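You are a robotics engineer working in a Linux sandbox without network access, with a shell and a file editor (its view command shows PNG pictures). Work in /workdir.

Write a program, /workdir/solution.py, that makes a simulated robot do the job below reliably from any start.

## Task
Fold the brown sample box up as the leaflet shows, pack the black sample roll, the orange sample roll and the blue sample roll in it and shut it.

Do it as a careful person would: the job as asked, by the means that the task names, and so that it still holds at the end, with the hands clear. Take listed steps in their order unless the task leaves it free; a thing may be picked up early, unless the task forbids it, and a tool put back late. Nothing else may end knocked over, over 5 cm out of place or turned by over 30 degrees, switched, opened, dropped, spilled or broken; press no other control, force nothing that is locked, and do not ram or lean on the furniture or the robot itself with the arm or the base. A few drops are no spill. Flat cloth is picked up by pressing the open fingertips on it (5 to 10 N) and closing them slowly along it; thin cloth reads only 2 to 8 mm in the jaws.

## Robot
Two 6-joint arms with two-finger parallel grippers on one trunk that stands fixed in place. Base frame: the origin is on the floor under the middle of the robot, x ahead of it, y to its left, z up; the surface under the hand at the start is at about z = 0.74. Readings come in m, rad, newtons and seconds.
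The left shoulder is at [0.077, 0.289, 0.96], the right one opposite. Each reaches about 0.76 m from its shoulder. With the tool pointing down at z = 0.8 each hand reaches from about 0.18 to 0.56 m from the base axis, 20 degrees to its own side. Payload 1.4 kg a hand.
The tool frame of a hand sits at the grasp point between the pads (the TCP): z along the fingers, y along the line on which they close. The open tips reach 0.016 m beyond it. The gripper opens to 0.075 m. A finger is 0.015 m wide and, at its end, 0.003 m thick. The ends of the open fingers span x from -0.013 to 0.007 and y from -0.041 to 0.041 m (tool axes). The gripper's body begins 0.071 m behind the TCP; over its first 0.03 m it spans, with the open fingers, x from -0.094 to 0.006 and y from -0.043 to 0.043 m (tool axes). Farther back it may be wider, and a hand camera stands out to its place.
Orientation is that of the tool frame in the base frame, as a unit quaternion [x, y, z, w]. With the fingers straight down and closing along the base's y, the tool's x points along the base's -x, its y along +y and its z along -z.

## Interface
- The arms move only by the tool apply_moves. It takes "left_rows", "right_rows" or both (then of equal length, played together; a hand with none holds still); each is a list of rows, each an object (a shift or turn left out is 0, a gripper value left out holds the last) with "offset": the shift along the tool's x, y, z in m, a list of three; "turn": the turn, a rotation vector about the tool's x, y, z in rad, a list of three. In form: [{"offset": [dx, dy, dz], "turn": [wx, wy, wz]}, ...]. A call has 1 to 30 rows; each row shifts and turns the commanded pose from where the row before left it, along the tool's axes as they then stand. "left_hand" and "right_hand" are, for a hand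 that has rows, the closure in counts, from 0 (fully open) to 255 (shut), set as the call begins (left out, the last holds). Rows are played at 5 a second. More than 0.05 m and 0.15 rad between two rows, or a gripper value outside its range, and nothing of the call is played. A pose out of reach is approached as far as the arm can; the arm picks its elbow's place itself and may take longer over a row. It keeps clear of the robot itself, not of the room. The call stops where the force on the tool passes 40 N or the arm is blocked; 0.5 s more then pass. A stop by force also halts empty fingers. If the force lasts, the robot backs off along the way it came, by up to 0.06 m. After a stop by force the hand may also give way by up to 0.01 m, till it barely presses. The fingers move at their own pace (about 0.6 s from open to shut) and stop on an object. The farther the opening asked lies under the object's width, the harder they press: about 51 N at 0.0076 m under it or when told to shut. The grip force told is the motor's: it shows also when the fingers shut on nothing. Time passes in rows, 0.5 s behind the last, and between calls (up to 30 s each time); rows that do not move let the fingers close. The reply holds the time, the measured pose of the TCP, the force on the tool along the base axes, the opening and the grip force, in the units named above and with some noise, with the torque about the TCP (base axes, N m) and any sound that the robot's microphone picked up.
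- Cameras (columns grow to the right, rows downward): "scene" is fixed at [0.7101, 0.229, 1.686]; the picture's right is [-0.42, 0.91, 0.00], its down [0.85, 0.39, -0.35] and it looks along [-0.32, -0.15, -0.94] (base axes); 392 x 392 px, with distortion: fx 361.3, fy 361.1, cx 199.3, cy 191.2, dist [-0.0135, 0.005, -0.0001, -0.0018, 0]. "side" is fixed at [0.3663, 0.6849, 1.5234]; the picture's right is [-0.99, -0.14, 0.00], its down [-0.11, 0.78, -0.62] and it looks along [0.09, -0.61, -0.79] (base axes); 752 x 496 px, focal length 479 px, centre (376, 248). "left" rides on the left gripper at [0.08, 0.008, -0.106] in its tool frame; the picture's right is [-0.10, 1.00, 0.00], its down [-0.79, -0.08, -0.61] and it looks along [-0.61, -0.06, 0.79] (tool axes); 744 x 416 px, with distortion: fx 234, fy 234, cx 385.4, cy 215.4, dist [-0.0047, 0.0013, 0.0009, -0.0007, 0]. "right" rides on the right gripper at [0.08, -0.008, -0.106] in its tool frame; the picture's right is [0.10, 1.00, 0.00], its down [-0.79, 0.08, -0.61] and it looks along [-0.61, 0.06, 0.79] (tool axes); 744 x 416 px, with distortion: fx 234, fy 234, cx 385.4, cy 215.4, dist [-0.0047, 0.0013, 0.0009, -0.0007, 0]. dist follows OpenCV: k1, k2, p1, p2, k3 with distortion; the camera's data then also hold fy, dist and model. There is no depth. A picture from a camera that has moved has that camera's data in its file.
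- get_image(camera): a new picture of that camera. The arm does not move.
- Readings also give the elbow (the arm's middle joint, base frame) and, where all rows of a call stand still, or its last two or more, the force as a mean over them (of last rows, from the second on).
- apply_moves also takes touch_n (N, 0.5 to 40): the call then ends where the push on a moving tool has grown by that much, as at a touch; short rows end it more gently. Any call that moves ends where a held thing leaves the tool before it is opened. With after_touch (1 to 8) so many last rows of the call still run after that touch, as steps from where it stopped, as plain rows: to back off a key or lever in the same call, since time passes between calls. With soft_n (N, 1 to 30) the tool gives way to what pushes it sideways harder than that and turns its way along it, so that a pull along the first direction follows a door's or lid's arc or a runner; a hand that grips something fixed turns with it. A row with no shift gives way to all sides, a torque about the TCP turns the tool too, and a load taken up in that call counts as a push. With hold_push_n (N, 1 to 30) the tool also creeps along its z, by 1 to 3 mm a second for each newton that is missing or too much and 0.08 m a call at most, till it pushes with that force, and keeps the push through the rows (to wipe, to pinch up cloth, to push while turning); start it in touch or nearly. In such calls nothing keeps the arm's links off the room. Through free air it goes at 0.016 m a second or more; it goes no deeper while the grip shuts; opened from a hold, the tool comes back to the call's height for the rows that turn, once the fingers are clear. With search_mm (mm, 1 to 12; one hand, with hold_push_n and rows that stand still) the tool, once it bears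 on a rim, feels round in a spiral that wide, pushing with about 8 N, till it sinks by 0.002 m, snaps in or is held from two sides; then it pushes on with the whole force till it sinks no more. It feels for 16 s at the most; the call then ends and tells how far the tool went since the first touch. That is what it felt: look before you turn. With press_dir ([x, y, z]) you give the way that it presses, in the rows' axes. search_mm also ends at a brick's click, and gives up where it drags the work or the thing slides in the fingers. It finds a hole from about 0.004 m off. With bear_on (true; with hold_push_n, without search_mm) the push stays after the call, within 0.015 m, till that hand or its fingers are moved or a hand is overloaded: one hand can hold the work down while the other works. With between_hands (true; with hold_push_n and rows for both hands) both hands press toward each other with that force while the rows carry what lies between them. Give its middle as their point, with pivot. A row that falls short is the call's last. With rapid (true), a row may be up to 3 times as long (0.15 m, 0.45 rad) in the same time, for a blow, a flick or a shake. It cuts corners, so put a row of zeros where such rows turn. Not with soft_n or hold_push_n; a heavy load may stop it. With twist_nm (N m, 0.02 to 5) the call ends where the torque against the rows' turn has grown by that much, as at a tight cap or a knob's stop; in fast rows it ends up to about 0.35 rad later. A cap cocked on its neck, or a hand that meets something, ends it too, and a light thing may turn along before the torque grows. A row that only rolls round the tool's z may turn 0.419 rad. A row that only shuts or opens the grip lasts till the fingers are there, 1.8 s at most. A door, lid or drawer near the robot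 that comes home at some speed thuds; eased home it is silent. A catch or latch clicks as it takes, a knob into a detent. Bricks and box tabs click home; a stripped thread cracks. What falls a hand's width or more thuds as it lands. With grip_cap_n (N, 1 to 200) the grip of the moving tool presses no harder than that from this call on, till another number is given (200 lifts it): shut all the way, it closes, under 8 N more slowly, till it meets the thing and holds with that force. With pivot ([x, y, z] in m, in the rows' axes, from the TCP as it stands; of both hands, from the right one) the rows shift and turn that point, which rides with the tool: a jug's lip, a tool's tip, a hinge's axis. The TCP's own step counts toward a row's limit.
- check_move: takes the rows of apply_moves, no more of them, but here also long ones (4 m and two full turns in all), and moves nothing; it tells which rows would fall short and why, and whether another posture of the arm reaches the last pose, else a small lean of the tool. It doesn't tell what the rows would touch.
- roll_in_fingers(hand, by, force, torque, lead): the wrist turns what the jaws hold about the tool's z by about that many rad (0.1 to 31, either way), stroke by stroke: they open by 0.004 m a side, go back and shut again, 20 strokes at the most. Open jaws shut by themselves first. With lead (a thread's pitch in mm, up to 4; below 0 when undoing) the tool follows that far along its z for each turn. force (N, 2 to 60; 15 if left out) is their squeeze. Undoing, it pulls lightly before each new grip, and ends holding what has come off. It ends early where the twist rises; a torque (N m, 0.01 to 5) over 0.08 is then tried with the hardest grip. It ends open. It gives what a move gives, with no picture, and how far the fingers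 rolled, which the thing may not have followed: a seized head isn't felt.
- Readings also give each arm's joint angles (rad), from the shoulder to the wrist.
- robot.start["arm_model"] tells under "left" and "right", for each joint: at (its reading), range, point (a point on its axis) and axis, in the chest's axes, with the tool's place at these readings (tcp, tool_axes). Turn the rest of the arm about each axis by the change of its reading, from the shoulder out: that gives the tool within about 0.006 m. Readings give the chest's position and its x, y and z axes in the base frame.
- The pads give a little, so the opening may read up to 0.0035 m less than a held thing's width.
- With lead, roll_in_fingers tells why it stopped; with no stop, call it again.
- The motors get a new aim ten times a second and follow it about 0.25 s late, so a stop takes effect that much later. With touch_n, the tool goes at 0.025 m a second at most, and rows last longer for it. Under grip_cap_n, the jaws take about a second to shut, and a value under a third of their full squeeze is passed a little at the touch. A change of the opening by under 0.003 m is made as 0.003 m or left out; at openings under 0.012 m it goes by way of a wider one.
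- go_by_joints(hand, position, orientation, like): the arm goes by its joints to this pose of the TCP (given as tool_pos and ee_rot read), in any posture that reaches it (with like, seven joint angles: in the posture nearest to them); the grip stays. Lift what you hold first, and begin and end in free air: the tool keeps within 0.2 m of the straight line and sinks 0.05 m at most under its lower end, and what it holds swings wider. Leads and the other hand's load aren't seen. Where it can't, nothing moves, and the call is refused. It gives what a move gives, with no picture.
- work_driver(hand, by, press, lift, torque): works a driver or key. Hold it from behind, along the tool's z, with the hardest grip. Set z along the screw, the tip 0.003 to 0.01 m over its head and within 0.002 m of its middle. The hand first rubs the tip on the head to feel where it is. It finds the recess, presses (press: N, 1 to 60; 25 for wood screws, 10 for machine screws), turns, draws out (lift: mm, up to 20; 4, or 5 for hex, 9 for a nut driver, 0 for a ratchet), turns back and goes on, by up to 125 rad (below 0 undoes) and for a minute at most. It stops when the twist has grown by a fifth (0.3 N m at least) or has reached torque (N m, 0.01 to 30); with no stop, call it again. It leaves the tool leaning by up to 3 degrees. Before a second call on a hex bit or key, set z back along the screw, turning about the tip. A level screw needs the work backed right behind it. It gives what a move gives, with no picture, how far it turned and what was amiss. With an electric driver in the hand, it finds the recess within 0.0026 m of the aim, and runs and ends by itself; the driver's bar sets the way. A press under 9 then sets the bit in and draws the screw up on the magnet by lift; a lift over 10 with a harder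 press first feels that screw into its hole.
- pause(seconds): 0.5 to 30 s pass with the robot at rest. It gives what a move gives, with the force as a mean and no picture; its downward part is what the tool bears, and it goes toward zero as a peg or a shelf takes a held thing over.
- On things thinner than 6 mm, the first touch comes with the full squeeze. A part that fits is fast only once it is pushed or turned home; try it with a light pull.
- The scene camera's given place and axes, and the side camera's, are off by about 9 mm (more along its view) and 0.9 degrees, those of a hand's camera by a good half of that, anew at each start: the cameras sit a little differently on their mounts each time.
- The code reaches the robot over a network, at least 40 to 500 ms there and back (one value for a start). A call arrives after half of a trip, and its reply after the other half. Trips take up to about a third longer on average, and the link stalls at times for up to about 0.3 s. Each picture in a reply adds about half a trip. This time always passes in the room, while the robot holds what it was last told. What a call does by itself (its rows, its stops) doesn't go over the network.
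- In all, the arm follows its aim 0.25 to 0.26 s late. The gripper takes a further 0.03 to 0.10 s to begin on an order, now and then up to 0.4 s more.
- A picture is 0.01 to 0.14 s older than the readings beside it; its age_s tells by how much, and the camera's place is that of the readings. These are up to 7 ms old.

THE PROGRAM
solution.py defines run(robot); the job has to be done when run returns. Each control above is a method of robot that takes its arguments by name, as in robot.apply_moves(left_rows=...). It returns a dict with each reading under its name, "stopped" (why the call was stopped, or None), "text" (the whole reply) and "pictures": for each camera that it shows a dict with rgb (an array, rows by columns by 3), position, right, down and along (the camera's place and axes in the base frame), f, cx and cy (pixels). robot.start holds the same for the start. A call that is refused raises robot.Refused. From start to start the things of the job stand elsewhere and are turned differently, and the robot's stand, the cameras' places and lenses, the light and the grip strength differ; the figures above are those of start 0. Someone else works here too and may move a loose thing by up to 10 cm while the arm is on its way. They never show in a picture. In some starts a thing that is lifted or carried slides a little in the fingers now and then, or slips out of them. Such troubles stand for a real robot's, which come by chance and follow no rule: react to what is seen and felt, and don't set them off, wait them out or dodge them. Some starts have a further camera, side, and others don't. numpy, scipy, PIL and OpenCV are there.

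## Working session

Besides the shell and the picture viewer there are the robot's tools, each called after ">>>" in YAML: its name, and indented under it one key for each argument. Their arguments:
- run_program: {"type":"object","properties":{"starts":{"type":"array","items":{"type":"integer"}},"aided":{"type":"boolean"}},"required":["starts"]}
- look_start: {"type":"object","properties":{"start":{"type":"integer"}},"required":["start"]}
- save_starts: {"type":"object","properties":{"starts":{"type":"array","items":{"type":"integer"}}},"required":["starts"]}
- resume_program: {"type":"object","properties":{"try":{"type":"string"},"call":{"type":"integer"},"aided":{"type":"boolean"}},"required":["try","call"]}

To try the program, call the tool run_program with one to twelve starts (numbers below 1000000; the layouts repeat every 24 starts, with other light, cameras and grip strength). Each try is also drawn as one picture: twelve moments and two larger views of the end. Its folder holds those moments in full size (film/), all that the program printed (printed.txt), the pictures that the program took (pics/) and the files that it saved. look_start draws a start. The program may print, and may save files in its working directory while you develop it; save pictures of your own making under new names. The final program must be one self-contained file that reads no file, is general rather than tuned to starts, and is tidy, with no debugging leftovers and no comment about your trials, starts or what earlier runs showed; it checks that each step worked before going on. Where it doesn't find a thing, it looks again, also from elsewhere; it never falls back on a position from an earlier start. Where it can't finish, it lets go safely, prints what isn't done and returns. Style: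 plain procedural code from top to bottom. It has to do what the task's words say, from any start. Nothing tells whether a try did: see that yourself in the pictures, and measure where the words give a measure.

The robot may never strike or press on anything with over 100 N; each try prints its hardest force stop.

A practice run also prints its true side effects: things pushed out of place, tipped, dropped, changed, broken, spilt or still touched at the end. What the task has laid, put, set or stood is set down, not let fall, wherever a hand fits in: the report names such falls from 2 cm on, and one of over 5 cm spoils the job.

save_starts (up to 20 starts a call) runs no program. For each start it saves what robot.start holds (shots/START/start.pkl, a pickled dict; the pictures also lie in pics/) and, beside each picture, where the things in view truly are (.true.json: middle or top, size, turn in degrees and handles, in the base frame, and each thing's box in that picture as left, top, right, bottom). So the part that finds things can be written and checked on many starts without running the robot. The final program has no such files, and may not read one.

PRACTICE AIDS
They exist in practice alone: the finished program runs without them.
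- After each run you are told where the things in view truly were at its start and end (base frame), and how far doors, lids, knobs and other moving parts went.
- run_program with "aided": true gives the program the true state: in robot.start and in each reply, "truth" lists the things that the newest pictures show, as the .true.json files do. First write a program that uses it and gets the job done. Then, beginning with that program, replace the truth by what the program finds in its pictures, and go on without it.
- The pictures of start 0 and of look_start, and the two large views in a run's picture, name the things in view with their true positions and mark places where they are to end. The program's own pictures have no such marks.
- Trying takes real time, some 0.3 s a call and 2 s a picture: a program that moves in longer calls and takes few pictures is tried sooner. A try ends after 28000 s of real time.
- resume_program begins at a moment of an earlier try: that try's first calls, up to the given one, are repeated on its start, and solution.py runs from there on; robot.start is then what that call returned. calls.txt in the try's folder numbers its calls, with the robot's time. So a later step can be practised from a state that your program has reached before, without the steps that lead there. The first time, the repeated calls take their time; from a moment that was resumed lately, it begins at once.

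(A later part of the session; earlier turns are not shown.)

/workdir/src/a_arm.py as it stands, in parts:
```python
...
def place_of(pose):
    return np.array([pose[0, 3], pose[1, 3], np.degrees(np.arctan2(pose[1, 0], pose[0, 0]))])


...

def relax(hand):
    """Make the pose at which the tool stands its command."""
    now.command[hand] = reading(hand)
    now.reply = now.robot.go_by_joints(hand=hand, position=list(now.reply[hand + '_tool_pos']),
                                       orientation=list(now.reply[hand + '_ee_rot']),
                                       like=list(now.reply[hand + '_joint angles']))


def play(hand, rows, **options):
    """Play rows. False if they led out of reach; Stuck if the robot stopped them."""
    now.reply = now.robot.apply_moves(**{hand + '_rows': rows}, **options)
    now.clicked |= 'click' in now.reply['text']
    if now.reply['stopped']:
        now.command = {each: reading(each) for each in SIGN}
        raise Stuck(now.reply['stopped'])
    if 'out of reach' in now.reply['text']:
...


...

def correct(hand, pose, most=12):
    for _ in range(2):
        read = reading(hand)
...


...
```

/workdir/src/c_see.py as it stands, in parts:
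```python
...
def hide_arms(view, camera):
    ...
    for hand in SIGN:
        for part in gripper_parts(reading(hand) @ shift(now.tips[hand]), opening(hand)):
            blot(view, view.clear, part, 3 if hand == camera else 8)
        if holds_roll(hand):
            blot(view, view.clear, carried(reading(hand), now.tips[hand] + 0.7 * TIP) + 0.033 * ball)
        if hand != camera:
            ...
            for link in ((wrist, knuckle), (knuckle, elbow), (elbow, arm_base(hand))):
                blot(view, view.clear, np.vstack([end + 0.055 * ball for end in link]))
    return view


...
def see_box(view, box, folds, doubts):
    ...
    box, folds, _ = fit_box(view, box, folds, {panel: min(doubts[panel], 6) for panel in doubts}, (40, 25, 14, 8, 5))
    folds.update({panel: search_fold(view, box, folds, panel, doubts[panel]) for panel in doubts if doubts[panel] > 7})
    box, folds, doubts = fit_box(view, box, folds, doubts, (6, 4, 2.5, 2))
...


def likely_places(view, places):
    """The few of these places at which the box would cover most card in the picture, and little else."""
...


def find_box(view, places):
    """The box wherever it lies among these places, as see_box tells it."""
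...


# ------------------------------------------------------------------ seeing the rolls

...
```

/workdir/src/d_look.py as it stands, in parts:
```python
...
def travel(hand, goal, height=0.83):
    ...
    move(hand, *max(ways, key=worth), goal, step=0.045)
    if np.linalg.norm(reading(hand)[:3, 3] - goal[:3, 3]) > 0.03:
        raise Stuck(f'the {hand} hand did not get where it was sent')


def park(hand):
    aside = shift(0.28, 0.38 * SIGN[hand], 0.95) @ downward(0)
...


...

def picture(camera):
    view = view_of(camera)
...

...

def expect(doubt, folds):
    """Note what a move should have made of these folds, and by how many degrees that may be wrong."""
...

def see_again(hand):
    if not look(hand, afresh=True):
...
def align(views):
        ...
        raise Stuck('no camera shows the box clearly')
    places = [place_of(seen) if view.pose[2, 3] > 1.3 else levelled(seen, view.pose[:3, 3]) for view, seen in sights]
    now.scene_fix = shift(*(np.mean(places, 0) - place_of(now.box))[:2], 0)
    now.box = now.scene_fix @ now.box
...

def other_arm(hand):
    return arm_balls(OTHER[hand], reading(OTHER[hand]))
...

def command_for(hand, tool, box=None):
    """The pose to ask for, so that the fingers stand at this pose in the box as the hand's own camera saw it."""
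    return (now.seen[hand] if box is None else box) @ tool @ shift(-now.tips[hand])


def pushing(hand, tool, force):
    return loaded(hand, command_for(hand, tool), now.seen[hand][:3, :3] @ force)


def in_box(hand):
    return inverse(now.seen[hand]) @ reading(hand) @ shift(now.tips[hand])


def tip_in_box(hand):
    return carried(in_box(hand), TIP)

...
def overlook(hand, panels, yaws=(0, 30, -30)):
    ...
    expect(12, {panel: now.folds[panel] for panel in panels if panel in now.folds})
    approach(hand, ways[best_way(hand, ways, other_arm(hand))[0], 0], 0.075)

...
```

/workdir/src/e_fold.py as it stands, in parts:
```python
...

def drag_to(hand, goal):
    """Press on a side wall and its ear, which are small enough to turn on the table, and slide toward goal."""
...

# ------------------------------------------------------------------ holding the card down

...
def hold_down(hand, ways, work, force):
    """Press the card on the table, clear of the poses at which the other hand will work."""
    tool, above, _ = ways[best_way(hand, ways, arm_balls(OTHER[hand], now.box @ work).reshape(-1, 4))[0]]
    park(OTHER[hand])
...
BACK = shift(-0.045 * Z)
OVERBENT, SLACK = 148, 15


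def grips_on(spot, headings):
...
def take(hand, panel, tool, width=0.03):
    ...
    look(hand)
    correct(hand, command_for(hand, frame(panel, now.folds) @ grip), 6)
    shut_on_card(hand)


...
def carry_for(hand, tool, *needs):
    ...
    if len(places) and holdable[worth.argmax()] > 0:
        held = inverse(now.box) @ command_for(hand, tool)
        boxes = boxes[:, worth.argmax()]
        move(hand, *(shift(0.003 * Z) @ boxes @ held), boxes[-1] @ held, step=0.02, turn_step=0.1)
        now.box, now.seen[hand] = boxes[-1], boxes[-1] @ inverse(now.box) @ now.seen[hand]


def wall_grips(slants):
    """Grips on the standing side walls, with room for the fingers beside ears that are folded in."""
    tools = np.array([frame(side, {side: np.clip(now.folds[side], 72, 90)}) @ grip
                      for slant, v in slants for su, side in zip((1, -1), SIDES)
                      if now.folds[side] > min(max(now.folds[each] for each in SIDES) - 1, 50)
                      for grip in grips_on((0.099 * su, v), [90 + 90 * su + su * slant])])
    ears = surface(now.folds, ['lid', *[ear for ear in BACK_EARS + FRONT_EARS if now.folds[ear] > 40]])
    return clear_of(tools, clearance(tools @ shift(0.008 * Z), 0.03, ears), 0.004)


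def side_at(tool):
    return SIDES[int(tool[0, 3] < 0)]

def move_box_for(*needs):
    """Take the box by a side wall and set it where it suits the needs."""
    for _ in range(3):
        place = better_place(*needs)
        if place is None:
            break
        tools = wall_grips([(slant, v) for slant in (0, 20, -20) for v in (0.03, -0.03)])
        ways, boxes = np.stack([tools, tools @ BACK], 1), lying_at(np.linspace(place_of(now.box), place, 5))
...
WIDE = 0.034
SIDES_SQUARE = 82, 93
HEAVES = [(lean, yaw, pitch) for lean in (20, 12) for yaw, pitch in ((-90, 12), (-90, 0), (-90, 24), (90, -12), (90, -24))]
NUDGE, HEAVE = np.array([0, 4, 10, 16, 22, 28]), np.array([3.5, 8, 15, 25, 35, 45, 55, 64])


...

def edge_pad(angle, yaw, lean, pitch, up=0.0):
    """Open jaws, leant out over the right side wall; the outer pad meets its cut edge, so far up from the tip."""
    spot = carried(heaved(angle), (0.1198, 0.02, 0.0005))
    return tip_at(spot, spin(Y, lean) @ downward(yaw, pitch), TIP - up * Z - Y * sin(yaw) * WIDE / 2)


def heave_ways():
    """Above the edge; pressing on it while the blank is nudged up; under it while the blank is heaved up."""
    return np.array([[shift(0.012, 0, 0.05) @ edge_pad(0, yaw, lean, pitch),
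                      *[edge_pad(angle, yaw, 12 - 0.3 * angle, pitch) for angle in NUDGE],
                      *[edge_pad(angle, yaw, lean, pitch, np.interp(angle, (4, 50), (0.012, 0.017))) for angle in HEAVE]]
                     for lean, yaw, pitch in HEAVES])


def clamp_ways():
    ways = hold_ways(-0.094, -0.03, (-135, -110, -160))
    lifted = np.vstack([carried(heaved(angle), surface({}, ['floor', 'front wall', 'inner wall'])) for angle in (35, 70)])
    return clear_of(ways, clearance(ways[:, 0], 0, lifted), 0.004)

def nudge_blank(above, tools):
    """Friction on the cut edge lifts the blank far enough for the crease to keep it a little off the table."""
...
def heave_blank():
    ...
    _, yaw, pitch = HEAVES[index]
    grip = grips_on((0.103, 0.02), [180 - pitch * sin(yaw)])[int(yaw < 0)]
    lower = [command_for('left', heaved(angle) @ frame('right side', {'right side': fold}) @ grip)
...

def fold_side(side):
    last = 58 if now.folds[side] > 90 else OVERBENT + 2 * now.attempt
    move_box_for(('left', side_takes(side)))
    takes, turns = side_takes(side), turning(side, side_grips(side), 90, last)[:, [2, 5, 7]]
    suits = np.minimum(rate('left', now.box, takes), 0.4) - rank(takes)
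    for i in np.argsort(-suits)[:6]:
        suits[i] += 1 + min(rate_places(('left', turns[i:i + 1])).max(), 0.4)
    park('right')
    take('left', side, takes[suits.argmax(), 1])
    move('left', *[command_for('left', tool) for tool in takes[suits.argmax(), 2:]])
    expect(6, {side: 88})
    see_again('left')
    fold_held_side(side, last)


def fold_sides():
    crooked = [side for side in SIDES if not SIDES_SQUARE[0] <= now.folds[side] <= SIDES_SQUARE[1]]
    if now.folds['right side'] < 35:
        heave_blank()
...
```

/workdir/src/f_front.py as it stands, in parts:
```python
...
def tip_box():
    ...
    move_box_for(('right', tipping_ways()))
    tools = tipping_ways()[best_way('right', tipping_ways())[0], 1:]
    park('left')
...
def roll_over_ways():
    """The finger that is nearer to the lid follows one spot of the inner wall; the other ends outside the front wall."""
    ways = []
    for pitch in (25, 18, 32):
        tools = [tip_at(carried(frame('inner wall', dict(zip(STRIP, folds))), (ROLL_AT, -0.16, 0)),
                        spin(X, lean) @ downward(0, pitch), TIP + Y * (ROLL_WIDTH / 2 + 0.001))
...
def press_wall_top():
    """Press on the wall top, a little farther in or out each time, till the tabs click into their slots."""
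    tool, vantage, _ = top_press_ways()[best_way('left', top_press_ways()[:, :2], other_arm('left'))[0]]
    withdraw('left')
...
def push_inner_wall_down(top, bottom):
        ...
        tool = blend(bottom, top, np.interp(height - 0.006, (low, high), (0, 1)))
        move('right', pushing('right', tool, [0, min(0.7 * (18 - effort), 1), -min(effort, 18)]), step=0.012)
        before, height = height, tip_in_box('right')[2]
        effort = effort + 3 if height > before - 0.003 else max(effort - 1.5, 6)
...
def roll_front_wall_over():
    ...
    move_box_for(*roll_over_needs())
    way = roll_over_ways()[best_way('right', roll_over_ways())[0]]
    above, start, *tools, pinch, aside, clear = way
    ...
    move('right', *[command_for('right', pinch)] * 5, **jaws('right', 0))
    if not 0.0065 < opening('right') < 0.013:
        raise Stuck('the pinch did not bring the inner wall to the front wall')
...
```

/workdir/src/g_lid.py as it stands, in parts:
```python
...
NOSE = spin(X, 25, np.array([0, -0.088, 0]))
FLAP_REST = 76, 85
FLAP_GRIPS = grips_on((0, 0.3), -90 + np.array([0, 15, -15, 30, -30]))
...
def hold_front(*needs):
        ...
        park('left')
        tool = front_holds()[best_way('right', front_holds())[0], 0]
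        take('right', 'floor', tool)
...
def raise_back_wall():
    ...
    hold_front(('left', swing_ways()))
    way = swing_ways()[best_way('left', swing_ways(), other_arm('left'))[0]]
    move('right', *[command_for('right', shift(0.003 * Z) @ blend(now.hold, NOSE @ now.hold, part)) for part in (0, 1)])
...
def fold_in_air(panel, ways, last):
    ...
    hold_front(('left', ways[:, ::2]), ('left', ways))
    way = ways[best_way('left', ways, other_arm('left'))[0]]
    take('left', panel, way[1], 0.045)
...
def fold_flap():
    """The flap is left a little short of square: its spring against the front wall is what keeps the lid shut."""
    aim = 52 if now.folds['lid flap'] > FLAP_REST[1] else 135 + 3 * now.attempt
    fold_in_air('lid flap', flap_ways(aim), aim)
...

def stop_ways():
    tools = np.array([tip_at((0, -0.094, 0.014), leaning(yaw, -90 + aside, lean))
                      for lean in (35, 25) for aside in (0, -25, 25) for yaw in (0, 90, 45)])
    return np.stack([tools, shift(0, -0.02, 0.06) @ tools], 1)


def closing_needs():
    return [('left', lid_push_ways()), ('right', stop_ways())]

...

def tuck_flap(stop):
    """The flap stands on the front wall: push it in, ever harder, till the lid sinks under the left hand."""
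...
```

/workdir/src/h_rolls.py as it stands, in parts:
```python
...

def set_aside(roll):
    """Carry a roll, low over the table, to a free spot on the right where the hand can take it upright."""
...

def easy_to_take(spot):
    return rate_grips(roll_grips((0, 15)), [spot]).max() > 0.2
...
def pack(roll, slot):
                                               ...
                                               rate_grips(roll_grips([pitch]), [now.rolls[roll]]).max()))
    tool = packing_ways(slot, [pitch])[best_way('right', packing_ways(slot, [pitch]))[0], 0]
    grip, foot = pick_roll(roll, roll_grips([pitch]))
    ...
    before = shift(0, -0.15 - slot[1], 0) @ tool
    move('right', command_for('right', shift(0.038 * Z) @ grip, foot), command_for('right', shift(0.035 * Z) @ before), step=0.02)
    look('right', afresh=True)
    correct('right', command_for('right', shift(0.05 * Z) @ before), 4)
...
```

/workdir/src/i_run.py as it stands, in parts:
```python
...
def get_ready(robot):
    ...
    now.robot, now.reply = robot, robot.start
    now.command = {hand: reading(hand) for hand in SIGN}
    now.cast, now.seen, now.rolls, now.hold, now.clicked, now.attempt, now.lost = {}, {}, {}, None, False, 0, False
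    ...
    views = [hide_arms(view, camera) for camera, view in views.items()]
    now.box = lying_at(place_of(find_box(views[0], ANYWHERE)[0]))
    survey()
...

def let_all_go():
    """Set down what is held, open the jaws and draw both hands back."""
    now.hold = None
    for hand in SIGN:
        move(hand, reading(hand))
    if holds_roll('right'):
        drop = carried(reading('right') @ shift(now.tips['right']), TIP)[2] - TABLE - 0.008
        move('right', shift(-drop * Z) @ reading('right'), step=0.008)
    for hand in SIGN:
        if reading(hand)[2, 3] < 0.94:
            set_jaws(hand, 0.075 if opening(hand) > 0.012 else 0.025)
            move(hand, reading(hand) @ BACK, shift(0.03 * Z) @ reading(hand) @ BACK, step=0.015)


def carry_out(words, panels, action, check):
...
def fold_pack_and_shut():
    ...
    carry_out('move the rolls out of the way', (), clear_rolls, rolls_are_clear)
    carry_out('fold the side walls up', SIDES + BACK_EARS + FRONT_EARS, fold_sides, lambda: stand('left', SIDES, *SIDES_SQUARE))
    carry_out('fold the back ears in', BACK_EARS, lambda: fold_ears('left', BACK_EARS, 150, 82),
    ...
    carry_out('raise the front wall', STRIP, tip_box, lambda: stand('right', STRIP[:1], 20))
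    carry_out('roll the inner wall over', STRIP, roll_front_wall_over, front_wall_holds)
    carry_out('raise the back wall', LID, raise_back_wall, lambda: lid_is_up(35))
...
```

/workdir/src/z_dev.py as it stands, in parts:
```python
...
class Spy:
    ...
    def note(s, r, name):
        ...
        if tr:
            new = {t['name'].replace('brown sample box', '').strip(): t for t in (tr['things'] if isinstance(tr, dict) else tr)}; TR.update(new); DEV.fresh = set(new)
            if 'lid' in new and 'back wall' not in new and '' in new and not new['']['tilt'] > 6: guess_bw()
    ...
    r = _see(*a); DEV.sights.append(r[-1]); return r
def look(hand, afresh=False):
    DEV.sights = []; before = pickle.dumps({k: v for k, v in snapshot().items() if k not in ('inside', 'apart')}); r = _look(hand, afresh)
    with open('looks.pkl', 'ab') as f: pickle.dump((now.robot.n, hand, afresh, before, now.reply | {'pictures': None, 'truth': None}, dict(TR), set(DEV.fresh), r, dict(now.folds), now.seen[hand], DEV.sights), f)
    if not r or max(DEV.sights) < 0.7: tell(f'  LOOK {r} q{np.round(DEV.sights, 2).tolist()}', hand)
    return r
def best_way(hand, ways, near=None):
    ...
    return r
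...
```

```bash
cd /workdir; cp -r src /tmp/src69; cat tools/ed.py; cat > /tmp/e1.py <<'E'
exec(open('/workdir/tools/ed.py').read())
A,C,D,Ef,F,G,H,I,Zd=['a_arm','c_see','d_look','e_fold','f_front','g_lid','h_rolls','i_run','z_dev']
def S(f,a,b):
    p=f'/workdir/src/{f}.py'; s=open(p).read(); assert s.count(a)==1,(f,a,s.count(a)); open(p,'w').write(s.replace(a,b))
def B(f,a,b,new):
    p=f'/workdir/src/{f}.py'; s=open(p).read(); assert s.count(a)==1,(f,a,s.count(a)); i=s.index(a); j=s.index(b,i+1) if b else len(s); open(p,'w').write(s[:i]+new+s[j:])
E
cat > /tmp/p1.py <<'E'
exec(open('/tmp/e1.py').read())
# ---- arm
S(A,'''    return np.array([pose[0, 3], pose[1, 3], np.degrees(np.arctan2(pose[1, 0], pose[0, 0]))])''',
'''    return np.stack([pose[..., 0, 3], pose[..., 1, 3], np.degrees(np.arctan2(pose[..., 1, 0], pose[..., 0, 0]))], -1)''')
B(A,'def relax(hand):','def play(','''def relax(hand):
    """Make the pose at which the tool stands its command. Beside the other arm that has to wait."""
    now.command[hand] = reading(hand)
    try:
        now.reply = now.robot.go_by_joints(hand=hand, position=list(now.reply[hand + '_tool_pos']),
                                           orientation=list(now.reply[hand + '_ee_rot']),
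                                           like=list(now.reply[hand + '_joint angles']))
        now.astray.discard(hand)
    except now.robot.Refused:
        now.astray.add(hand)


''')
S(A,'''        now.command = {each: reading(each) for each in SIGN}
''','''        now.command, now.astray = {each: reading(each) for each in SIGN}, set()
''')
S(A,'''def correct(hand, pose, most=12):
    for _ in range(2):''','''def correct(hand, pose, most=12, times=2):
    for _ in range(times):''')
# ---- see
S(C,"gripper_parts(reading(hand) @ shift(now.tips[hand]), opening(hand))","gripper_parts(reading(hand), opening(hand))")
S(C,"carried(reading(hand), now.tips[hand] + 0.7 * TIP)","carried(reading(hand), 0.7 * TIP)")
S(C,'''                blot(view, view.clear, np.vstack([end + 0.055 * ball for end in link]))
    return view
''','''                blot(view, view.clear, np.vstack([end + 0.055 * ball for end in link]))
''')
B(C,"    folds.update({panel: search_fold(","def likely_places",'''    searched = {panel: search_fold(view, box, folds, panel, doubts[panel]) for panel in doubts if doubts[panel] > 7}
    choices = [folds, {**folds, **searched}][:1 + any(abs(searched[panel] - folds[panel]) > 1 for panel in searched)]
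    sights = []
    for choice in choices:
        pose, choice, left = fit_box(view, box, choice, doubts, (6, 4, 2.5, 2))
        fitting, against = agreement(view, pose @ frames(choice))
        sights.append((pose, choice, left, fitting / (fitting + against + 10)))
    return max(sights, key=lambda sight: sight[-1])


''')
# ---- look
B(D,"    if np.linalg.norm(reading(hand)[:3, 3] - goal[:3, 3]) > 0.03:","def park",'''    if hand in now.astray or np.linalg.norm(reading(hand)[:3, 3] - goal[:3, 3]) > 0.025:
        relax(hand)
        move(hand, goal)
    if np.linalg.norm(reading(hand)[:3, 3] - goal[:3, 3]) > 0.03:
        raise Stuck(f'the {hand} hand did not get where it was sent')


''')
B(D,"def picture(camera):","def expect(",'''def tilt(slant, about):
    """The turn by a slant about a point. A hand's slant is how much more it leans by the readings than in truth."""
    return spin(slant, np.degrees(1), about)


def picture(camera, shot=None):
    """A view, with the camera put where it is known to be and the robot itself marked."""
    view = view_of(camera, shot)
    if camera == 'scene':
        view.pose = now.scene_fix @ view.pose
        hide_arms(view, camera)
    else:
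        view.pose = shift(-reading(camera)[:3, :3] @ now.tips[camera]) @ view.pose
        hide_arms(view, camera)
        view.pose = tilt(-now.slant[camera], carried(reading(camera), TIP)) @ view.pose
    return view


''')
B(D,"def look(hand, afresh=False):","def see_again",'''def look(hand, afresh=False):
    """Bring the box's pose and folds up to date by this hand's camera. False if the picture does not show them."""
    now.view, tip, lies_flat = picture(hand), carried(reading(hand), TIP), now.box[2, 2] > 0.99

    def trust(sight):
        jump = carried(sight[0] @ inverse(now.seen[hand]), tip) - tip
        too_far = np.linalg.norm(jump) > (0.05 if afresh else 0.025)
        return sight[-1] - too_far - lies_flat * 12 * max(abs(jump[2]) - 0.012, 0)

    sights = [see_box(now.view, now.seen[hand], now.folds, now.doubts)]
    if afresh and trust(sights[0]) < 0.7:
        sights += find_boxes(now.view, place_of(now.box) + NEAR_BY / 2)
    seen, folds, doubts, _ = best = max(sights, key=trust)
    if trust(best) < 0.5:
        return False
    if lies_flat:
        slant = np.clip(now.slant[hand] + np.cross(Z, seen[:3, 2]), -0.14, 0.14)
        level, now.slant[hand] = tilt(now.slant[hand] - slant, tip), slant
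        seen, now.view.pose = level @ seen, level @ now.view.pose
        now.box = lying_at(place_of(seen))
    now.seen[hand], now.folds = seen, folds
    now.doubts = {panel: min(now.doubts[panel], max(doubts[panel], 2)) for panel in doubts}
    return True


''')
S(D,'''    places = [place_of(seen) if view.pose[2, 3] > 1.3 else levelled(seen, view.pose[:3, 3]) for view, seen in sights]
''','''    places = [place_of(tilt(np.cross(seen[:3, 2], Z) * (view.pose[2, 3] < 1.3), view.pose[:3, 3]) @ seen)
              for view, seen in sights]
''')
B(C,"def find_box(view, places):","# ------------------------------------------------------------------ seeing the rolls",'''def find_boxes(view, places):
    """Sights of the box, as see_box tells them, from the likeliest of these places."""
    firm = {panel: min(doubt, 6) for panel, doubt in now.doubts.items()}
    sights = [see_box(view, lying_at(place), now.folds, firm) for place in likely_places(view, places)]
    return [see_box(view, max(sights, key=lambda sight: sight[-1])[0], now.folds, now.doubts), *sights]


def find_box(view, places):
    return find_boxes(view, places)[0]


''')
S(D,'''def other_arm(hand):''','''def choose(hand, ways, near=None):
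    index, suits = best_way(hand, ways, near)
    if suits < -0.4:
        raise Stuck(f'the box lies where the {hand} hand cannot work on it')
    return ways[index]


def other_arm(hand):''')
B(D,"def command_for(","def tip_in_box",'''def command_for(hand, tool, box=None):
    """The pose to ask for, so that the fingers stand at this pose in the box as the hand's own camera saw it."""
    pose = (now.seen[hand] if box is None else box) @ tool
    return tilt(now.slant[hand], carried(pose, TIP)) @ pose


def pushing(hand, tool, force):
    return loaded(hand, command_for(hand, tool), now.seen[hand][:3, :3] @ force)


def in_box(hand):
    return inverse(now.seen[hand]) @ tilt(-now.slant[hand], carried(reading(hand), TIP)) @ reading(hand)


''')
S(D,"approach(hand, ways[best_way(hand, ways, other_arm(hand))[0], 0], 0.075)","approach(hand, choose(hand, ways, other_arm(hand))[0], 0.075)")
# ---- fold
B(Ef,"def drag_to(hand, goal):","# ------------------------------------------------------------------ holding the card down",'''# spots on the blank's edge, with the heading into the card
EDGES = [*[(u * su, v, 90 + 90 * su) for su in (1, -1)
           for u, v in ((.119, -.1), (.12, -.05), (.12, 0), (.12, .05), (.119, .1), (.107, .18), (.107, .25))],
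         *[(u, v, inward) for u in (-.04, .04) for v, inward in ((-.172, 90), (.3175, -90))]]
MIDDLE, SPREAD = np.array([0, 0.07, 0]), 0.13


def slid(spot, way):
    """The blank's poses, centimetre by centimetre, as a fingertip pushes it this way at a spot of its edge."""
    turn = np.cross(spot - MIDDLE, way) / SPREAD ** 2
    time = 0.01 / np.linalg.norm(way + np.cross(turn, spot - MIDDLE))
    step = shift(time * way) @ spin(turn, np.degrees(time), MIDDLE)
    return np.array([np.linalg.matrix_power(step, count) for count in range(13)])


def edge_tools(u, v, inward):
    """Shut fingers on the table beside the edge, with a steep side of theirs to it."""
    return [tip_at((u, v, 0) - 0.003 * heading(inward), spin(heading(inward - 90), lean) @ downward(inward + yaw, pitch))
            for yaw, pitch, lean in ((90, 0, 0), (-90, 0, 0), (90, 20, 0), (-90, 20, 0), (90, -15, 0), (-90, -15, 0),
                                     (135, 15, 0), (-135, 15, 0), (90, 10, -20), (-90, 10, -20), (180, 12, 0), (180, 28, 0),
                                     (0, 25, 0))]


def best_push(goals, worth):
    """The push that brings the blank nearest to a goal: the hand, its poses to begin with, and the blank's poses."""
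    pushes = [(u, v, inward, aside) for u, v, inward in EDGES for aside in (0, 18, -18)]
    boxes = now.box @ np.array([slid(np.array([u, v, 0]), heading(inward + aside)) for u, v, inward, aside in pushes])
    tools = np.array([edge_tools(*push[:3]) for push in pushes])
    outside = np.array([shift(-0.022 * heading(push[2])) for push in pushes])[:, None] @ tools
    starts = np.stack([shift(0.05 * Z) @ outside, shift(-0.004 * Z) @ outside, shift(-0.004 * Z) @ tools], 2)
    short = (distance(place_of(boxes)[..., None, :], goals) - 0.1 * worth).min(-1) + 0.001 * np.arange(boxes.shape[1])
    free = room(boxes) > min(room(now.box) - 0.05, 0.2)
    costs = []
    for hand in SIGN:
        suits = np.minimum(ease(hand, boxes[:, :, None] @ starts[:, None, :, 2]), ease(hand, now.box @ starts).min(-1)[:, None])
        suits = np.minimum.accumulate(suits * free[..., None], 1).clip(0, 0.5)
        costs.append((short[..., None] - 0.02 * suits + 0.03 * rank(tools[0]) + (suits < 0.15))[:, 2:])
    hand, push, count, tool = np.unravel_index(np.argmin(costs), np.shape(costs))
    if np.min(costs) > 0.9:
        raise Stuck('the blank lies where I cannot push it')
    return list(SIGN)[hand], starts[push, tool], inverse(now.box) @ boxes[push, :count + 3]


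def push_blank(hand, starts, slides):
    above, outside, tool = starts
    park(OTHER[hand])
    approach(hand, above, 0)
    settle(hand, command_for(hand, shift(0.016 * Z) @ outside), 4)
    look(hand)
    move(hand, *[pushing(hand, each, -4 * Z) for each in (outside, *(slides @ tool))], step=0.012)
    for _ in range(3):
        short = (carried(command_for(hand, slides[-1] @ tool), TIP) - carried(reading(hand), TIP)) * [1, 1, 0]
        if np.linalg.norm(short) > 0.004:
            move(hand, shift(short) @ now.command[hand], step=0.012)
    now.box, now.seen[hand] = now.box @ slides[-1], now.seen[hand] @ slides[-1]
    withdraw(hand, 0.07)
    see_again(hand)


def slide_blank_for(*needs):
    """Push the flat blank by its edges till it lies in the middle between the arms, where it suits the needs."""
    worth = np.minimum(rate_places(*needs), (0.15 - PLACES[:, 1]) / 0.1)
    goals = worth > 0.6 * worth.max()
    for pushes in range(10):
        here = min(room(now.box), (0.15 - now.box[1, 3]) / 0.1, *[meets(now.box, *need) for need in needs])
        if here > min(0.25, 0.6 * worth.max()) - 0.02 * pushes:
            return
        push_blank(*best_push(PLACES[goals], worth[goals]))
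    raise Stuck('the blank does not slide to where I can fold it')


''')
S(Ef,"tool, above, _ = ways[best_way(hand, ways, arm_balls(OTHER[hand], now.box @ work).reshape(-1, 4))[0]]","tool, above, _ = choose(hand, ways, arm_balls(OTHER[hand], now.box @ work).reshape(-1, 4))")
S(Ef,'''    correct(hand, command_for(hand, frame(panel, now.folds) @ grip), 6)
    shut_on_card(hand)
''','''    tool = frame(panel, now.folds) @ grip
    correct(hand, command_for(hand, tool), 6)
    if (inverse(tool) @ in_box(hand))[2, 3] < -0.012:
        raise Stuck('the fingers do not get over the card')
    shut_on_card(hand)
''')
B(Ef,"        held = inverse(now.box) @ command_for(hand, tool)","def side_at",'''        boxes = boxes[:, worth.argmax()]
        seen = boxes @ inverse(now.box) @ now.seen[hand]
        move(hand, *[command_for(hand, tool, box) for box in (*(shift(0.003 * Z) @ seen), seen[-1])], step=0.02, turn_step=0.1)
        now.box, now.seen[hand] = boxes[-1], seen[-1]


def wall_grips(slants, angles=None):
    """Grips on the standing side walls, with room for the fingers beside ears that are folded in."""
    highest = max(now.folds[side] for side in SIDES)
    angles = angles or {side: np.clip(now.folds[side], 72, 90) for side in SIDES if now.folds[side] > min(highest - 1, 50)}
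    tools = np.array([frame(side, angles) @ grip for slant, v in slants for su, side in zip((1, -1), SIDES) if side in angles
                      for grip in grips_on((0.099 * su, v), [90 + 90 * su + su * slant])])
    ears = surface(now.folds, ['lid', *[ear for ear in BACK_EARS + FRONT_EARS if now.folds[ear] > 40]])
    return clear_of(tools, clearance(tools @ shift(0.008 * Z), 0.03, ears), 0.004)


''')
S(Ef,"tools = wall_grips([(slant, v) for slant in (0, 20, -20) for v in (0.03, -0.03)])","tools = wall_grips(CARRYING)")
S(Ef,"OVERBENT, SLACK = 148, 15\n","OVERBENT, SLACK = 148, 15\nCARRYING = [(slant, v) for slant in (0, 20, -20) for v in (0.03, -0.03)]\n")
S(Ef,"NUDGE, HEAVE = np.array([0, 4, 10, 16, 22, 28]), np.array([3.5, 8, 15, 25, 35, 45, 55, 64])",
"NUDGE, HEAVE = np.array([0, 4, 10, 16, 22, 28]), np.array([3.5, 8, 15, 25, 35, 45, 55, 64])\nFAR_EDGE = np.array([0.1198, 0.02, 0.0005])")
B(Ef,"def edge_pad(","def clamp_ways",'''def edge_pad(angle, yaw, lean, pitch, up=0.0):
    """Open jaws, leant out over the right side wall; the outer pad meets its cut edge, so far up from the tip."""
    return tip_at(carried(heaved(angle), FAR_EDGE), spin(Y, lean) @ downward(yaw, pitch), TIP - up * Z - Y * sin(yaw) * WIDE / 2)


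def under_edge(angle, lean, yaw, pitch):
    return edge_pad(angle, yaw, lean, pitch, np.interp(angle, (4, 50), (0.012, 0.017)))


def heave_ways():
    """Above the edge; pressing on it while the blank is nudged up; under it while the blank is heaved up."""
    return np.array([[shift(0.02, 0, 0.07) @ edge_pad(0, yaw, lean, pitch),
                      *[edge_pad(angle, yaw, 12 - 0.3 * angle, pitch) for angle in NUDGE],
                      *[under_edge(angle, lean, yaw, pitch) for angle in HEAVE]] for lean, yaw, pitch in HEAVES])


''')
B(Ef,"def nudge_blank(","    grip = grips_on((0.103, 0.02)",'''def see_lift(above):
    """By how many degrees the clamped blank stands off the table. Its edge is from now on where it is seen."""
    travel('left', command_for('left', above), 0.8)
    view, flat = picture('left'), now.seen['left']
    seen, _, _, agrees = max([see_box(view, flat @ heaved(angle), {**now.folds, 'left side': angle}, now.doubts)
                              for angle in (2, 10, 20)], key=lambda sight: sight[-1])
    if agrees < 0.5:
        raise Stuck('the blank is not where it should be')
    edge = carried(seen, FAR_EDGE)
    lift = np.degrees(np.arcsin(np.clip((edge[2] - flat[2, 3]) / 0.2, 0, 1)))
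    flat = lying_at(place_of(seen))
    now.seen['left'] = shift(edge - carried(flat @ heaved(lift), FAR_EDGE)) @ flat
    return lift


def nudge_blank(tools):
    """Friction on the cut edge lifts the blank far enough for the crease to keep it a little off the table."""
    settle('left', command_for('left', shift(0.01, 0, 0.008) @ tools[0]))
    look('left')
    move('left', *[pushing('left', tools[0], force) for force in (-4 * Z, -7 * X - 3 * Z)], step=0.012)
    up = [pushing('left', tool, heaved(angle)[:3, :3] @ (Z - 7 * X)) for tool, angle in zip(tools, NUDGE)]
    move('left', *up, step=0.025)
    move('left', *up[:1:-1], command_for('left', shift(0.025 * X) @ tools[2]), step=0.02)


def heave_edge(lift, *lean_yaw_pitch):
    """Get the pad under the raised edge, push it far up and shut the jaws on it. False if it has slipped off."""
    angles = [max(lift, HEAVE[0]), *HEAVE[HEAVE > max(lift, HEAVE[0]) + 2]]
    tools = [under_edge(angle, *lean_yaw_pitch) for angle in angles]
    move('left', command_for('left', shift(0.02, 0, 0.006) @ tools[0]))
    move('left', pushing('left', shift(0.016 * X) @ tools[0], -2 * Z), step=0.012)
    for tool, angle in zip(tools, angles):
        push = heaved(angle)[:3, :3] @ (Z - np.interp(angle, (30, 55), (6, 2)) * X)
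        move('left', pushing('left', tool, push), step=0.015)
    set_jaws('left', 0, 60, 4)
    return opening('left') > 0.001


def heave_blank():
    """Clamp the left side wall and heave the blank up by its other edge, which ends between the left fingers."""
    ways = heave_ways()
    slide_blank_for(('left', ways[:, ::2]), ('right', clamp_ways()))
    index = best_way('left', ways)[0]
    above, nudges = ways[index, 0], ways[index, 1:1 + len(NUDGE)]
    park('right')
    approach('left', above, WIDE)
    hold_down('right', clamp_ways(), ways[index], -20 * Z + 3 * X)
    for _ in range(3):
        lift = see_lift(above)
        if lift < 4:
            nudge_blank(nudges)
            lift = see_lift(above)
        if heave_edge(lift, *HEAVES[index]):
            break
        move('left', command_for('left', shift(0.06 * Z) @ above), **jaws('left', WIDE))
    else:
        raise Stuck("the blank's edge slips off the finger")
    _, yaw, pitch = HEAVES[index]
''')
S(Ef,"SIDES_SQUARE = 82, 93","SIDES_UP, SIDES_SQUARE = (82, 93), 85.5")
S(Ef,"if not SIDES_SQUARE[0] <= now.folds[side] <= SIDES_SQUARE[1]]","if not SIDES_UP[0] <= now.folds[side] <= SIDES_UP[1]]")
S(Ef,'''        fold_side(side)

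''','''        fold_side(side)


def square_sides():
    """A side wall that leans out lets the front wall overshoot. Held a little past square, it stays upright."""
    for side in [side for side in SIDES if now.folds[side] < SIDES_SQUARE]:
        tools = wall_grips(CARRYING, {side: 93 + now.attempt})
        ways = np.stack([tools, tools @ BACK], 1)
        hand = max(SIGN, key=lambda hand: best_way(hand, ways)[1])
        tool = choose(hand, ways)[0]
        park(OTHER[hand])
        take(hand, side, tool)
        move(hand, pushing(hand, tool, -4 * Z))
        wait(10)
        expect(4, {side: 88})
        let_go(hand, tool, 0.03)

''')
# ---- front
S(F,'''        tools = [tip_at(carried(frame('inner wall', dict(zip(STRIP, folds))), (ROLL_AT, -0.16, 0)),''',
'''        tools = [tip_at(carried(frame('inner wall', dict(zip(STRIP, np.maximum(folds, bent)))), (ROLL_AT, -0.16, 0)),''')
S(F,'''    ways = []
    for pitch in (25, 18, 32):''','''    ways, bent = [], [now.folds[panel] - 12 for panel in STRIP]
    for pitch in (25, 18, 32):''')
S(F,"tools = tipping_ways()[best_way('right', tipping_ways())[0], 1:]","tools = choose('right', tipping_ways())[1:]")
S(F,"tool, vantage, _ = top_press_ways()[best_way('left', top_press_ways()[:, :2], other_arm('left'))[0]]","tool, vantage = choose('left', top_press_ways()[:, :2], other_arm('left'))")
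S(F,"way = roll_over_ways()[best_way('right', roll_over_ways())[0]]","way = choose('right', roll_over_ways())")
S(F,'''        move('right', pushing('right', tool, [0, min(0.7 * (18 - effort), 1), -min(effort, 18)]), step=0.012)
''','''        push = [0, min(0.7 * (18 - effort), 1 if height > 0.044 else -4), -min(effort, 18)]
        move('right', pushing('right', tool, push), step=0.012, **jaws('right', ROLL_WIDTH if height > 0.035 else 0.044))
''')
S(F,'''    if not 0.0065 < opening('right') < 0.013:''','''    for _ in range(3):
        if opening('right') > 0.01:
            set_jaws('right', 0, rows=5)
    if not 0.0065 < opening('right') < 0.013:''')
# ---- lid
S(G,"tool = front_holds()[best_way('right', front_holds())[0], 0]","tool = choose('right', front_holds())[0]")
S(G,"way = swing_ways()[best_way('left', swing_ways(), other_arm('left'))[0]]","way = choose('left', swing_ways(), other_arm('left'))")
S(G,"way = ways[best_way('left', ways, other_arm('left'))[0]]","way = choose('left', ways, other_arm('left'))")
S(G,"else 135 + 3 * now.attempt","else 137 + 3 * now.attempt")
S(G,"FLAP_REST = 76, 85","FLAP_REST = 76, 86")
B(G,"def stop_ways():","def closing_needs",'''def stop_ways():
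    """The shut fingers against the front wall, clear of it, over it, and past it."""
    tools = np.array([tip_at((0, -0.094, 0.014), spin(X, lean) @ downward(yaw, pitch))
                      for lean in (33, 25) for yaw in (0, 180) for pitch in (0, 15, -15)])
    return np.stack([shift(0, v, z) @ tools for v, z in ((0, 0), (-0.025, 0.06), (-0.005, 0.035), (0.022, 0.035))], 1)


''')
B(G,"def tuck_flap(stop):",None,'''def lower_lid(height, most):
    """Press the lid down, with so many newtons at most, till the left fingertips are at this height."""
    for _ in range(6):
        above = tip_in_box('left')[2] - height
        if above > 0.002:
            down = now.box[:3, :3] @ (-0.2 * Y - Z) * min(above, 0.01)
            move('left', trailed('left', shift(down) @ reading('left'), most), step=0.008)


def tuck_flap(over, past):
    """Just above the front wall the right fingers push the flap in, and keep it there while the lid goes down."""
    move('right', reading('right'), command_for('right', shift(-0.004 * Y) @ in_box('right')))
    settle('right', command_for('right', over), 4)
    expect(8, {'back wall': 89, 'lid': 91 - np.degrees(np.arcsin(np.clip((tip_in_box('left')[2] - 0.042) / 0.1256, 0, 1)))})
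    look('right')
    correct('right', command_for('right', over), 4)
    lower_lid(0.073, 5)
    correct('right', command_for('right', past), 9, 5)
    lower_lid(tip_in_box('left')[2] - 0.018, 8)
    move('right', command_for('right', over), step=0.008)


def shut_lid():
    """The right fingers keep the box from sliding while the left hand pushes the lid over and down."""
    if better_place(*closing_needs()) is not None:
        hold_front(*closing_needs())
        release_front()
    stop, clear, over, past = choose('right', stop_ways())
    approach('right', clear, 0)
    settle('right', command_for('right', stop), 4)
    tools = push_lid(155)
    if tip_in_box('left')[2] < 0.12:
        tuck_flap(over, past)
        lower_lid(0.038, 10)
    if tip_in_box('left')[2] < 0.054:
        down = in_box('left')
        move('left', pushing('left', shift(-0.003 * Z) @ down, -8 * Z), step=0.008)
        wait(30)
        move('left', command_for('left', down), command_for('left', shift(0.04 * Z) @ down), step=0.003)
        tools = tools[len(tools) // 3:]
    leave_lid(tools)
    move('right', command_for('right', clear))


def lid_is_shut():
    """First from afar, since the lid may have sprung up; then from near by, and whether its flap is inside."""
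    for hand in SIGN:
        park(hand)
    best_match(picture('scene'), now.box, *[dict(zip(LID, folds)) for folds in ((88, 90), (54, 57), (52, 38), (42, 18))])
    overlook('left', LID)
    if lid_tilt() < 171:
        return False
    return best_match(now.view, now.seen['left'], *[{'lid flap': angle} for angle in (88, 25, -15)]) == 0
''')
# ---- rolls
B(H,"def set_aside(roll):","def easy_to_take",'''def free_aside(roll):
    """How well each spot on the right suits a roll: on the table, clear of other things, and easy to take from."""
    free = [(on_map(now.inside, ASIDE) - 0.04) / 0.03, (apart(ASIDE) - 0.05) / 0.03,
            rate_grips(roll_grips((0, 15)), ASIDE).max(1) - 0.2,
            *[(np.linalg.norm(ASIDE - other, axis=1) - 0.075) / 0.03 for name, other in now.rolls.items() if name != roll]]
    return np.minimum(np.min(free, 0), 0.4)


def set_aside(roll):
    """Carry a roll, low over the table, to a free spot on the right, with an eye on whether the others have moved."""
    ways, spot = roll_grips((0, 15, 28, 38, 44, 50)), now.rolls[roll]
    grip, foot = pick_roll(roll, ways, np.minimum(rate_grips(ways, ASIDE), free_aside(roll)[:, None]).max(0))
    move('right', command_for('right', shift(0.04 * Z) @ grip, foot), step=0.02)
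    spots = CELLS[now.inside.ravel() > 0]
    for camera in ('scene', 'right'):
        view = picture(camera)
        sights = {other: find_roll(view, other, spots) for other in now.rolls if other != roll}
        now.rolls.update({other: found for other, (found, like) in sights.items() if like > 0.62})
        worth = np.minimum(rate_grips(np.array([[grip]]), ASIDE)[:, 0], free_aside(roll))
        goal = ASIDE[(worth - 0.5 * np.linalg.norm(ASIDE - spot, axis=1)).argmax()]
        there, spots = command_for('right', grip, shift(*goal[:2], foot[2, 3])), goal + 1.5 * AROUND
        move('right', shift(0.04 * Z) @ there, step=0.02)
    set_roll_down(there)
    now.rolls[roll] = goal


''')
S(H,"tool = packing_ways(slot, [pitch])[best_way('right', packing_ways(slot, [pitch]))[0], 0]","tool = choose('right', packing_ways(slot, [pitch]))[0]")
S(H,"move('right', command_for('right', shift(0.038 * Z) @ grip, foot), command_for('right', shift(0.035 * Z) @ before), step=0.02)",
"move('right', command_for('right', shift(0.038 * Z) @ grip, foot), command_for('right', shift(0.035 * Z) @ before),\n         step=0.02)")
# ---- run
B(I,"    now.command = {hand: reading(hand) for hand in SIGN}","    now.box = lying_at(place_of(find_box",'''    now.command, now.astray = {hand: reading(hand) for hand in SIGN}, set()
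    now.cast, now.seen, now.rolls, now.hold, now.clicked, now.attempt, now.lost = {}, {}, {}, None, False, 0, False
    now.folds, now.doubts = dict.fromkeys(NAMES[1:], 0), dict.fromkeys(NAMES[1:], 0.3)
    now.inside, now.apart, now.scene_fix = np.ones(MAP_SHAPE), np.ones(MAP_SHAPE), np.eye(4)
    shots, now.slant = robot.start['pictures'], {hand: np.zeros(3) for hand in SIGN}
    now.tips = {hand: find_tips(hand, view_of(hand, shots[hand])) for hand in SIGN}
    views = [picture(camera, shots[camera]) for camera in CAMERAS]
''')
B(I,"def let_all_go():","def carry_out",'''def let_all_go():
    """Set down what is held, open the jaws and draw the hands back; the lower one, which holds the box, goes last."""
    now.hold = None
    if holds_roll('right'):
        drop = carried(reading('right'), TIP)[2] - TABLE - 0.008
        move('right', reading('right'), shift(-drop * Z) @ reading('right'), step=0.008)
    for hand in sorted(SIGN, key=lambda hand: -carried(reading(hand), TIP)[2]):
        move(hand, reading(hand))
        if reading(hand)[2, 3] < 0.94:
            set_jaws(hand, 0.075 if opening(hand) > 0.004 else 0.025, rows=4)
            move(hand, reading(hand) @ BACK, shift(0.03 * Z) @ reading(hand) @ BACK, step=0.015)


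''')
S(I,"stand('left', SIDES, *SIDES_SQUARE))","stand('left', SIDES, *SIDES_UP))")
S(I,"    carry_out('roll the inner wall over'","    carry_out('set the side walls upright', SIDES, square_sides, lambda: stand('right', SIDES, SIDES_SQUARE))\n    carry_out('roll the inner wall over'")
S(Zd,"'drag_to hold_down take carry_for overbend let_go nudge_blank heave_blank overlook survey press_wall_top pick_roll set_roll_down push_lid leave_lid tuck_flap let_all_go'",
"'push_blank hold_down take carry_for overbend let_go nudge_blank heave_edge heave_blank overlook survey press_wall_top push_inner_wall_down pick_roll set_roll_down push_lid lower_lid leave_lid tuck_flap let_all_go'")
S(Zd,"{'nudge_blank': 'left',","{'nudge_blank': 'left', 'heave_edge': 'left', 'lower_lid': 'left', 'push_inner_wall_down': 'right',")
S(Zd,"def roll_error(","_see_lift = see_lift\ndef see_lift(a):\n    r = _see_lift(a); tell(f' see_lift {r:.1f}', 'left'); return r\ndef roll_error(")
S(Zd,"vars(now).update(st);","now.astray = set(); now.slant = {h: np.zeros(3) for h in SIGN}; vars(now).update(st);")
S(Zd,"r, dict(now.folds), now.seen[hand], DEV.sights), f)","r, dict(now.folds), now.seen[hand], DEV.sights, dict(now.slant)), f)")
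E
python3 /tmp/p1.py && ./mk i2 && grep -n "now.tips\|levelled\|drag_\|best_way" src/[a-i]*.py
```

```text
def sub(f, a, b):
    p = '/workdir/src/' + f; s = open(p).read()
    assert s.count(a) == 1, (f, s.count(a), a[:70])
    open(p, 'w').write(s.replace(a, b))
def between(f, a, b, new):
    p = '/workdir/src/' + f; s = open(p).read()
    i = s.index(a); j = s.index(b, i) if b else len(s)
    open(p, 'w').write(s[:i] + new + s[j:])
src/d_look.py:67:        view.pose = shift(-reading(camera)[:3, :3] @ now.tips[camera]) @ view.pose
src/d_look.py:189:def best_way(hand, ways, near=None):
src/d_look.py:195:    index, suits = best_way(hand, ways, near)
src/e_fold.py:301:    index = best_way('left', ways)[0]
src/e_fold.py:383:        hand = max(SIGN, key=lambda hand: best_way(hand, ways)[1])
src/e_fold.py:411:        index, suits = best_way(hand, ways, near)
src/g_lid.py:154:    tools, pushes = lid_push(min(lid_tilt(), 110), last, *LID_PUSHES[best_way('left', lid_push_ways())[0]])
src/h_rolls.py:129:    pitch = max((0, 15), key=lambda pitch: min(best_way('right', packing_ways(slot, [pitch]))[1], 0.3,
src/i_run.py:16:    now.tips = {hand: find_tips(hand, view_of(hand, shots[hand])) for hand in SIGN}
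```

```bash
cd /workdir; cat > /tmp/t1.py <<'E'
exec(open('/workdir/tools/N.py').read())
import time
M=maps(); print(type(M[0]), len(M[0]) if not isinstance(M[0],dict) else M[0].keys())
rng=np.random.default_rng(0)
for s in map(int,sys.argv[1:]):
    m=M[s]
    now.inside,now.apart=m[:2] if not isinstance(m,dict) else (m['inside'],m['apart'])
    T={t['name']:t for t in json.load(open(f'/workdir/shots/{s}/pics/000_scene.true.json'))['things']}; b=T['brown sample box']
    now.box=lying(*b['centre'][:2],b['yaw']); now.folds=dict.fromkeys(NAMES[1:],0); now.attempt=0; now.rolls={r:np.array([x,-.33,.74]) for r,x in zip(ROLLS,(.36,.44,.52))}
    log=[]
    def push_blank(hand,starts,slides):
        tip=carried(starts[2],TIP); k=len(slides)-1
        path=carried(slides,tip)[:,:2]; path=np.vstack([np.linspace(path[i],path[i+1],5,endpoint=False) for i in range(k)]+[path[-1:]])
        path=path[:max(len(path)-rng.integers(0,5),2)]
        c=rng.uniform(.11,.16); mid=MIDDLE+np.r_[rng.normal(0,.01,2),0]; r0=tip*[1,1,0]+np.r_[rng.normal(0,.004,2),0]; B=np.eye(4)
        for d in np.diff(path,axis=0):
            vp=d@B[:2,:2]; r=(r0-mid)[:2]; v=(c*c*vp+r*(r@vp))/(c*c+r@r); w=(r[0]*v[1]-r[1]*v[0])/c/c
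            B=B@shift(*v,0)@spin(Z,np.degrees(w),mid)
        now.box=now.box@B; log.append(f"{hand[0]}({tip[0]*1000:.0f},{tip[1]*1000:.0f})x{k}>{np.round(place_of(now.box)*[1000,1000,1]).astype(int).tolist()}".replace(' ',''))
    p0=np.round(place_of(now.box)*[1000,1000,1]).astype(int).tolist(); t=time.time(); needs=('left',heave_ways()[:,::2]),('right',clamp_ways())
    try: slide_blank_for(*needs)
    except Stuck as e: log.append(str(e))
    print(s,p0,*log,'%.2f %.2f %.2f'%(room(now.box),*[meets(now.box,*n) for n in needs]),'%.1fs'%(time.time()-t),flush=True)
E
(python3 /tmp/t1.py $(seq 0 11) > /tmp/o1 2>&1 & python3 /tmp/t1.py $(seq 12 23) > /tmp/o2 2>&1; wait); cat /tmp/o1 /tmp/o2
```

```text
<class 'dict'> dict_keys(['command', 'cast', 'seen', 'rolls', 'hold', 'clicked', 'attempt', 'lost', 'folds', 'doubts', 'inside', 'apart', 'tips', 'box'])
0 [401, 146, -11] l(40,320)x6>[391,107,-5] l(110,180)x3>[380,103,-1] 4.33 0.66 0.80 1.2s
1 [503, 89, -5] l(-40,320)x3>[502,79,-1] r(40,-175)x2>[495,95,-3] l(-40,320)x2>[495,87,0] r(40,-175)x2>[490,98,-2] l(40,320)x2>[488,86,0] l(40,320)x2>[485,75,-2] r(40,-175)x2>[479,86,-3] l(-40,320)x2>[479,79,0] r(-40,-175)x2>[474,85,-3] l(-40,320)x2>[476,77,0] the blank does not slide to where I can fold it 0.00 -1.93 1.00 1.6s
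2 [506, 41, 7] l(122,100)x12>[441,52,25] l(110,180)x5>[428,55,35] 2.33 0.91 1.00 1.1s
3 [458, 199, 0] l(40,320)x12>[459,106,14] l(122,100)x11>[373,81,22] 2.83 0.97 0.90 1.3s
4 [405, 128, 8] l(110,180)x7>[370,111,16] 5.17 0.91 0.55 1.0s
5 [400, 94, 35] 1.52 0.97 1.00 0.9s
6 [483, 25, -7] l(110,180)x12>[458,21,19] l(110,180)x10>[429,27,37] 2.50 0.91 1.00 1.0s
7 [407, -28, -30] l(110,180)x12>[383,7,-9] l(110,250)x12>[382,4,15] 3.00 0.47 0.80 1.3s
8 [438, 66, 10] l(110,180)x10>[403,57,26] 3.50 0.91 1.00 1.1s
9 [455, 127, -16] l(110,180)x12>[394,110,4] 5.17 0.44 0.97 1.3s
10 [504, 25, 19] l(110,180)x12>[473,30,42] 3.74 0.62 1.00 1.0s
11 [458, 132, -26] l(-40,320)x12>[446,83,-8] l(122,100)x11>[389,109,9] 5.17 0.51 0.96 1.2s
<class 'dict'> dict_keys(['command', 'cast', 'seen', 'rolls', 'hold', 'clicked', 'attempt', 'lost', 'folds', 'doubts', 'inside', 'apart', 'tips', 'box'])
12 [500, 218, 8] l(110,180)x12>[465,181,29] l(122,100)x12>[387,96,28] 2.33 0.97 0.99 1.4s
13 [521, 204, 61] l(122,100)x12>[501,91,60] 3.83 0.97 0.99 0.9s
14 [496, 73, 6] l(122,100)x11>[433,86,23] 1.50 0.32 0.40 1.0s
15 [402, 117, -34] l(110,250)x12>[377,114,-12] l(110,250)x6>[369,116,-2] 4.17 0.77 0.50 1.3s
16 [401, 112, 2] 6.33 0.46 0.97 1.0s
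17 [454, 226, -16] l(-40,320)x12>[452,131,-4] l(110,180)x11>[399,107,12] 3.76 0.45 0.99 1.1s
18 [450, 85, 36] 3.00 0.84 1.00 1.0s
19 [418, 223, -8] l(40,320)x12>[400,134,4] l(110,180)x9>[352,110,16] l(40,320)x7>[363,60,23] 3.22 0.97 0.72 1.0s
20 [494, 133, 18] l(110,180)x12>[470,86,42] 3.15 0.83 1.00 1.2s
21 [473, 61, -4] l(123,50)x12>[382,90,6] 5.67 0.43 0.78 1.0s
22 [448, 253, -10] l(40,320)x12>[429,162,3] l(110,180)x12>[377,127,23] 2.67 0.93 0.99 1.5s
23 [423, 93, 11] l(110,180)x12>[381,80,31] 2.67 0.97 0.99 0.9s
```

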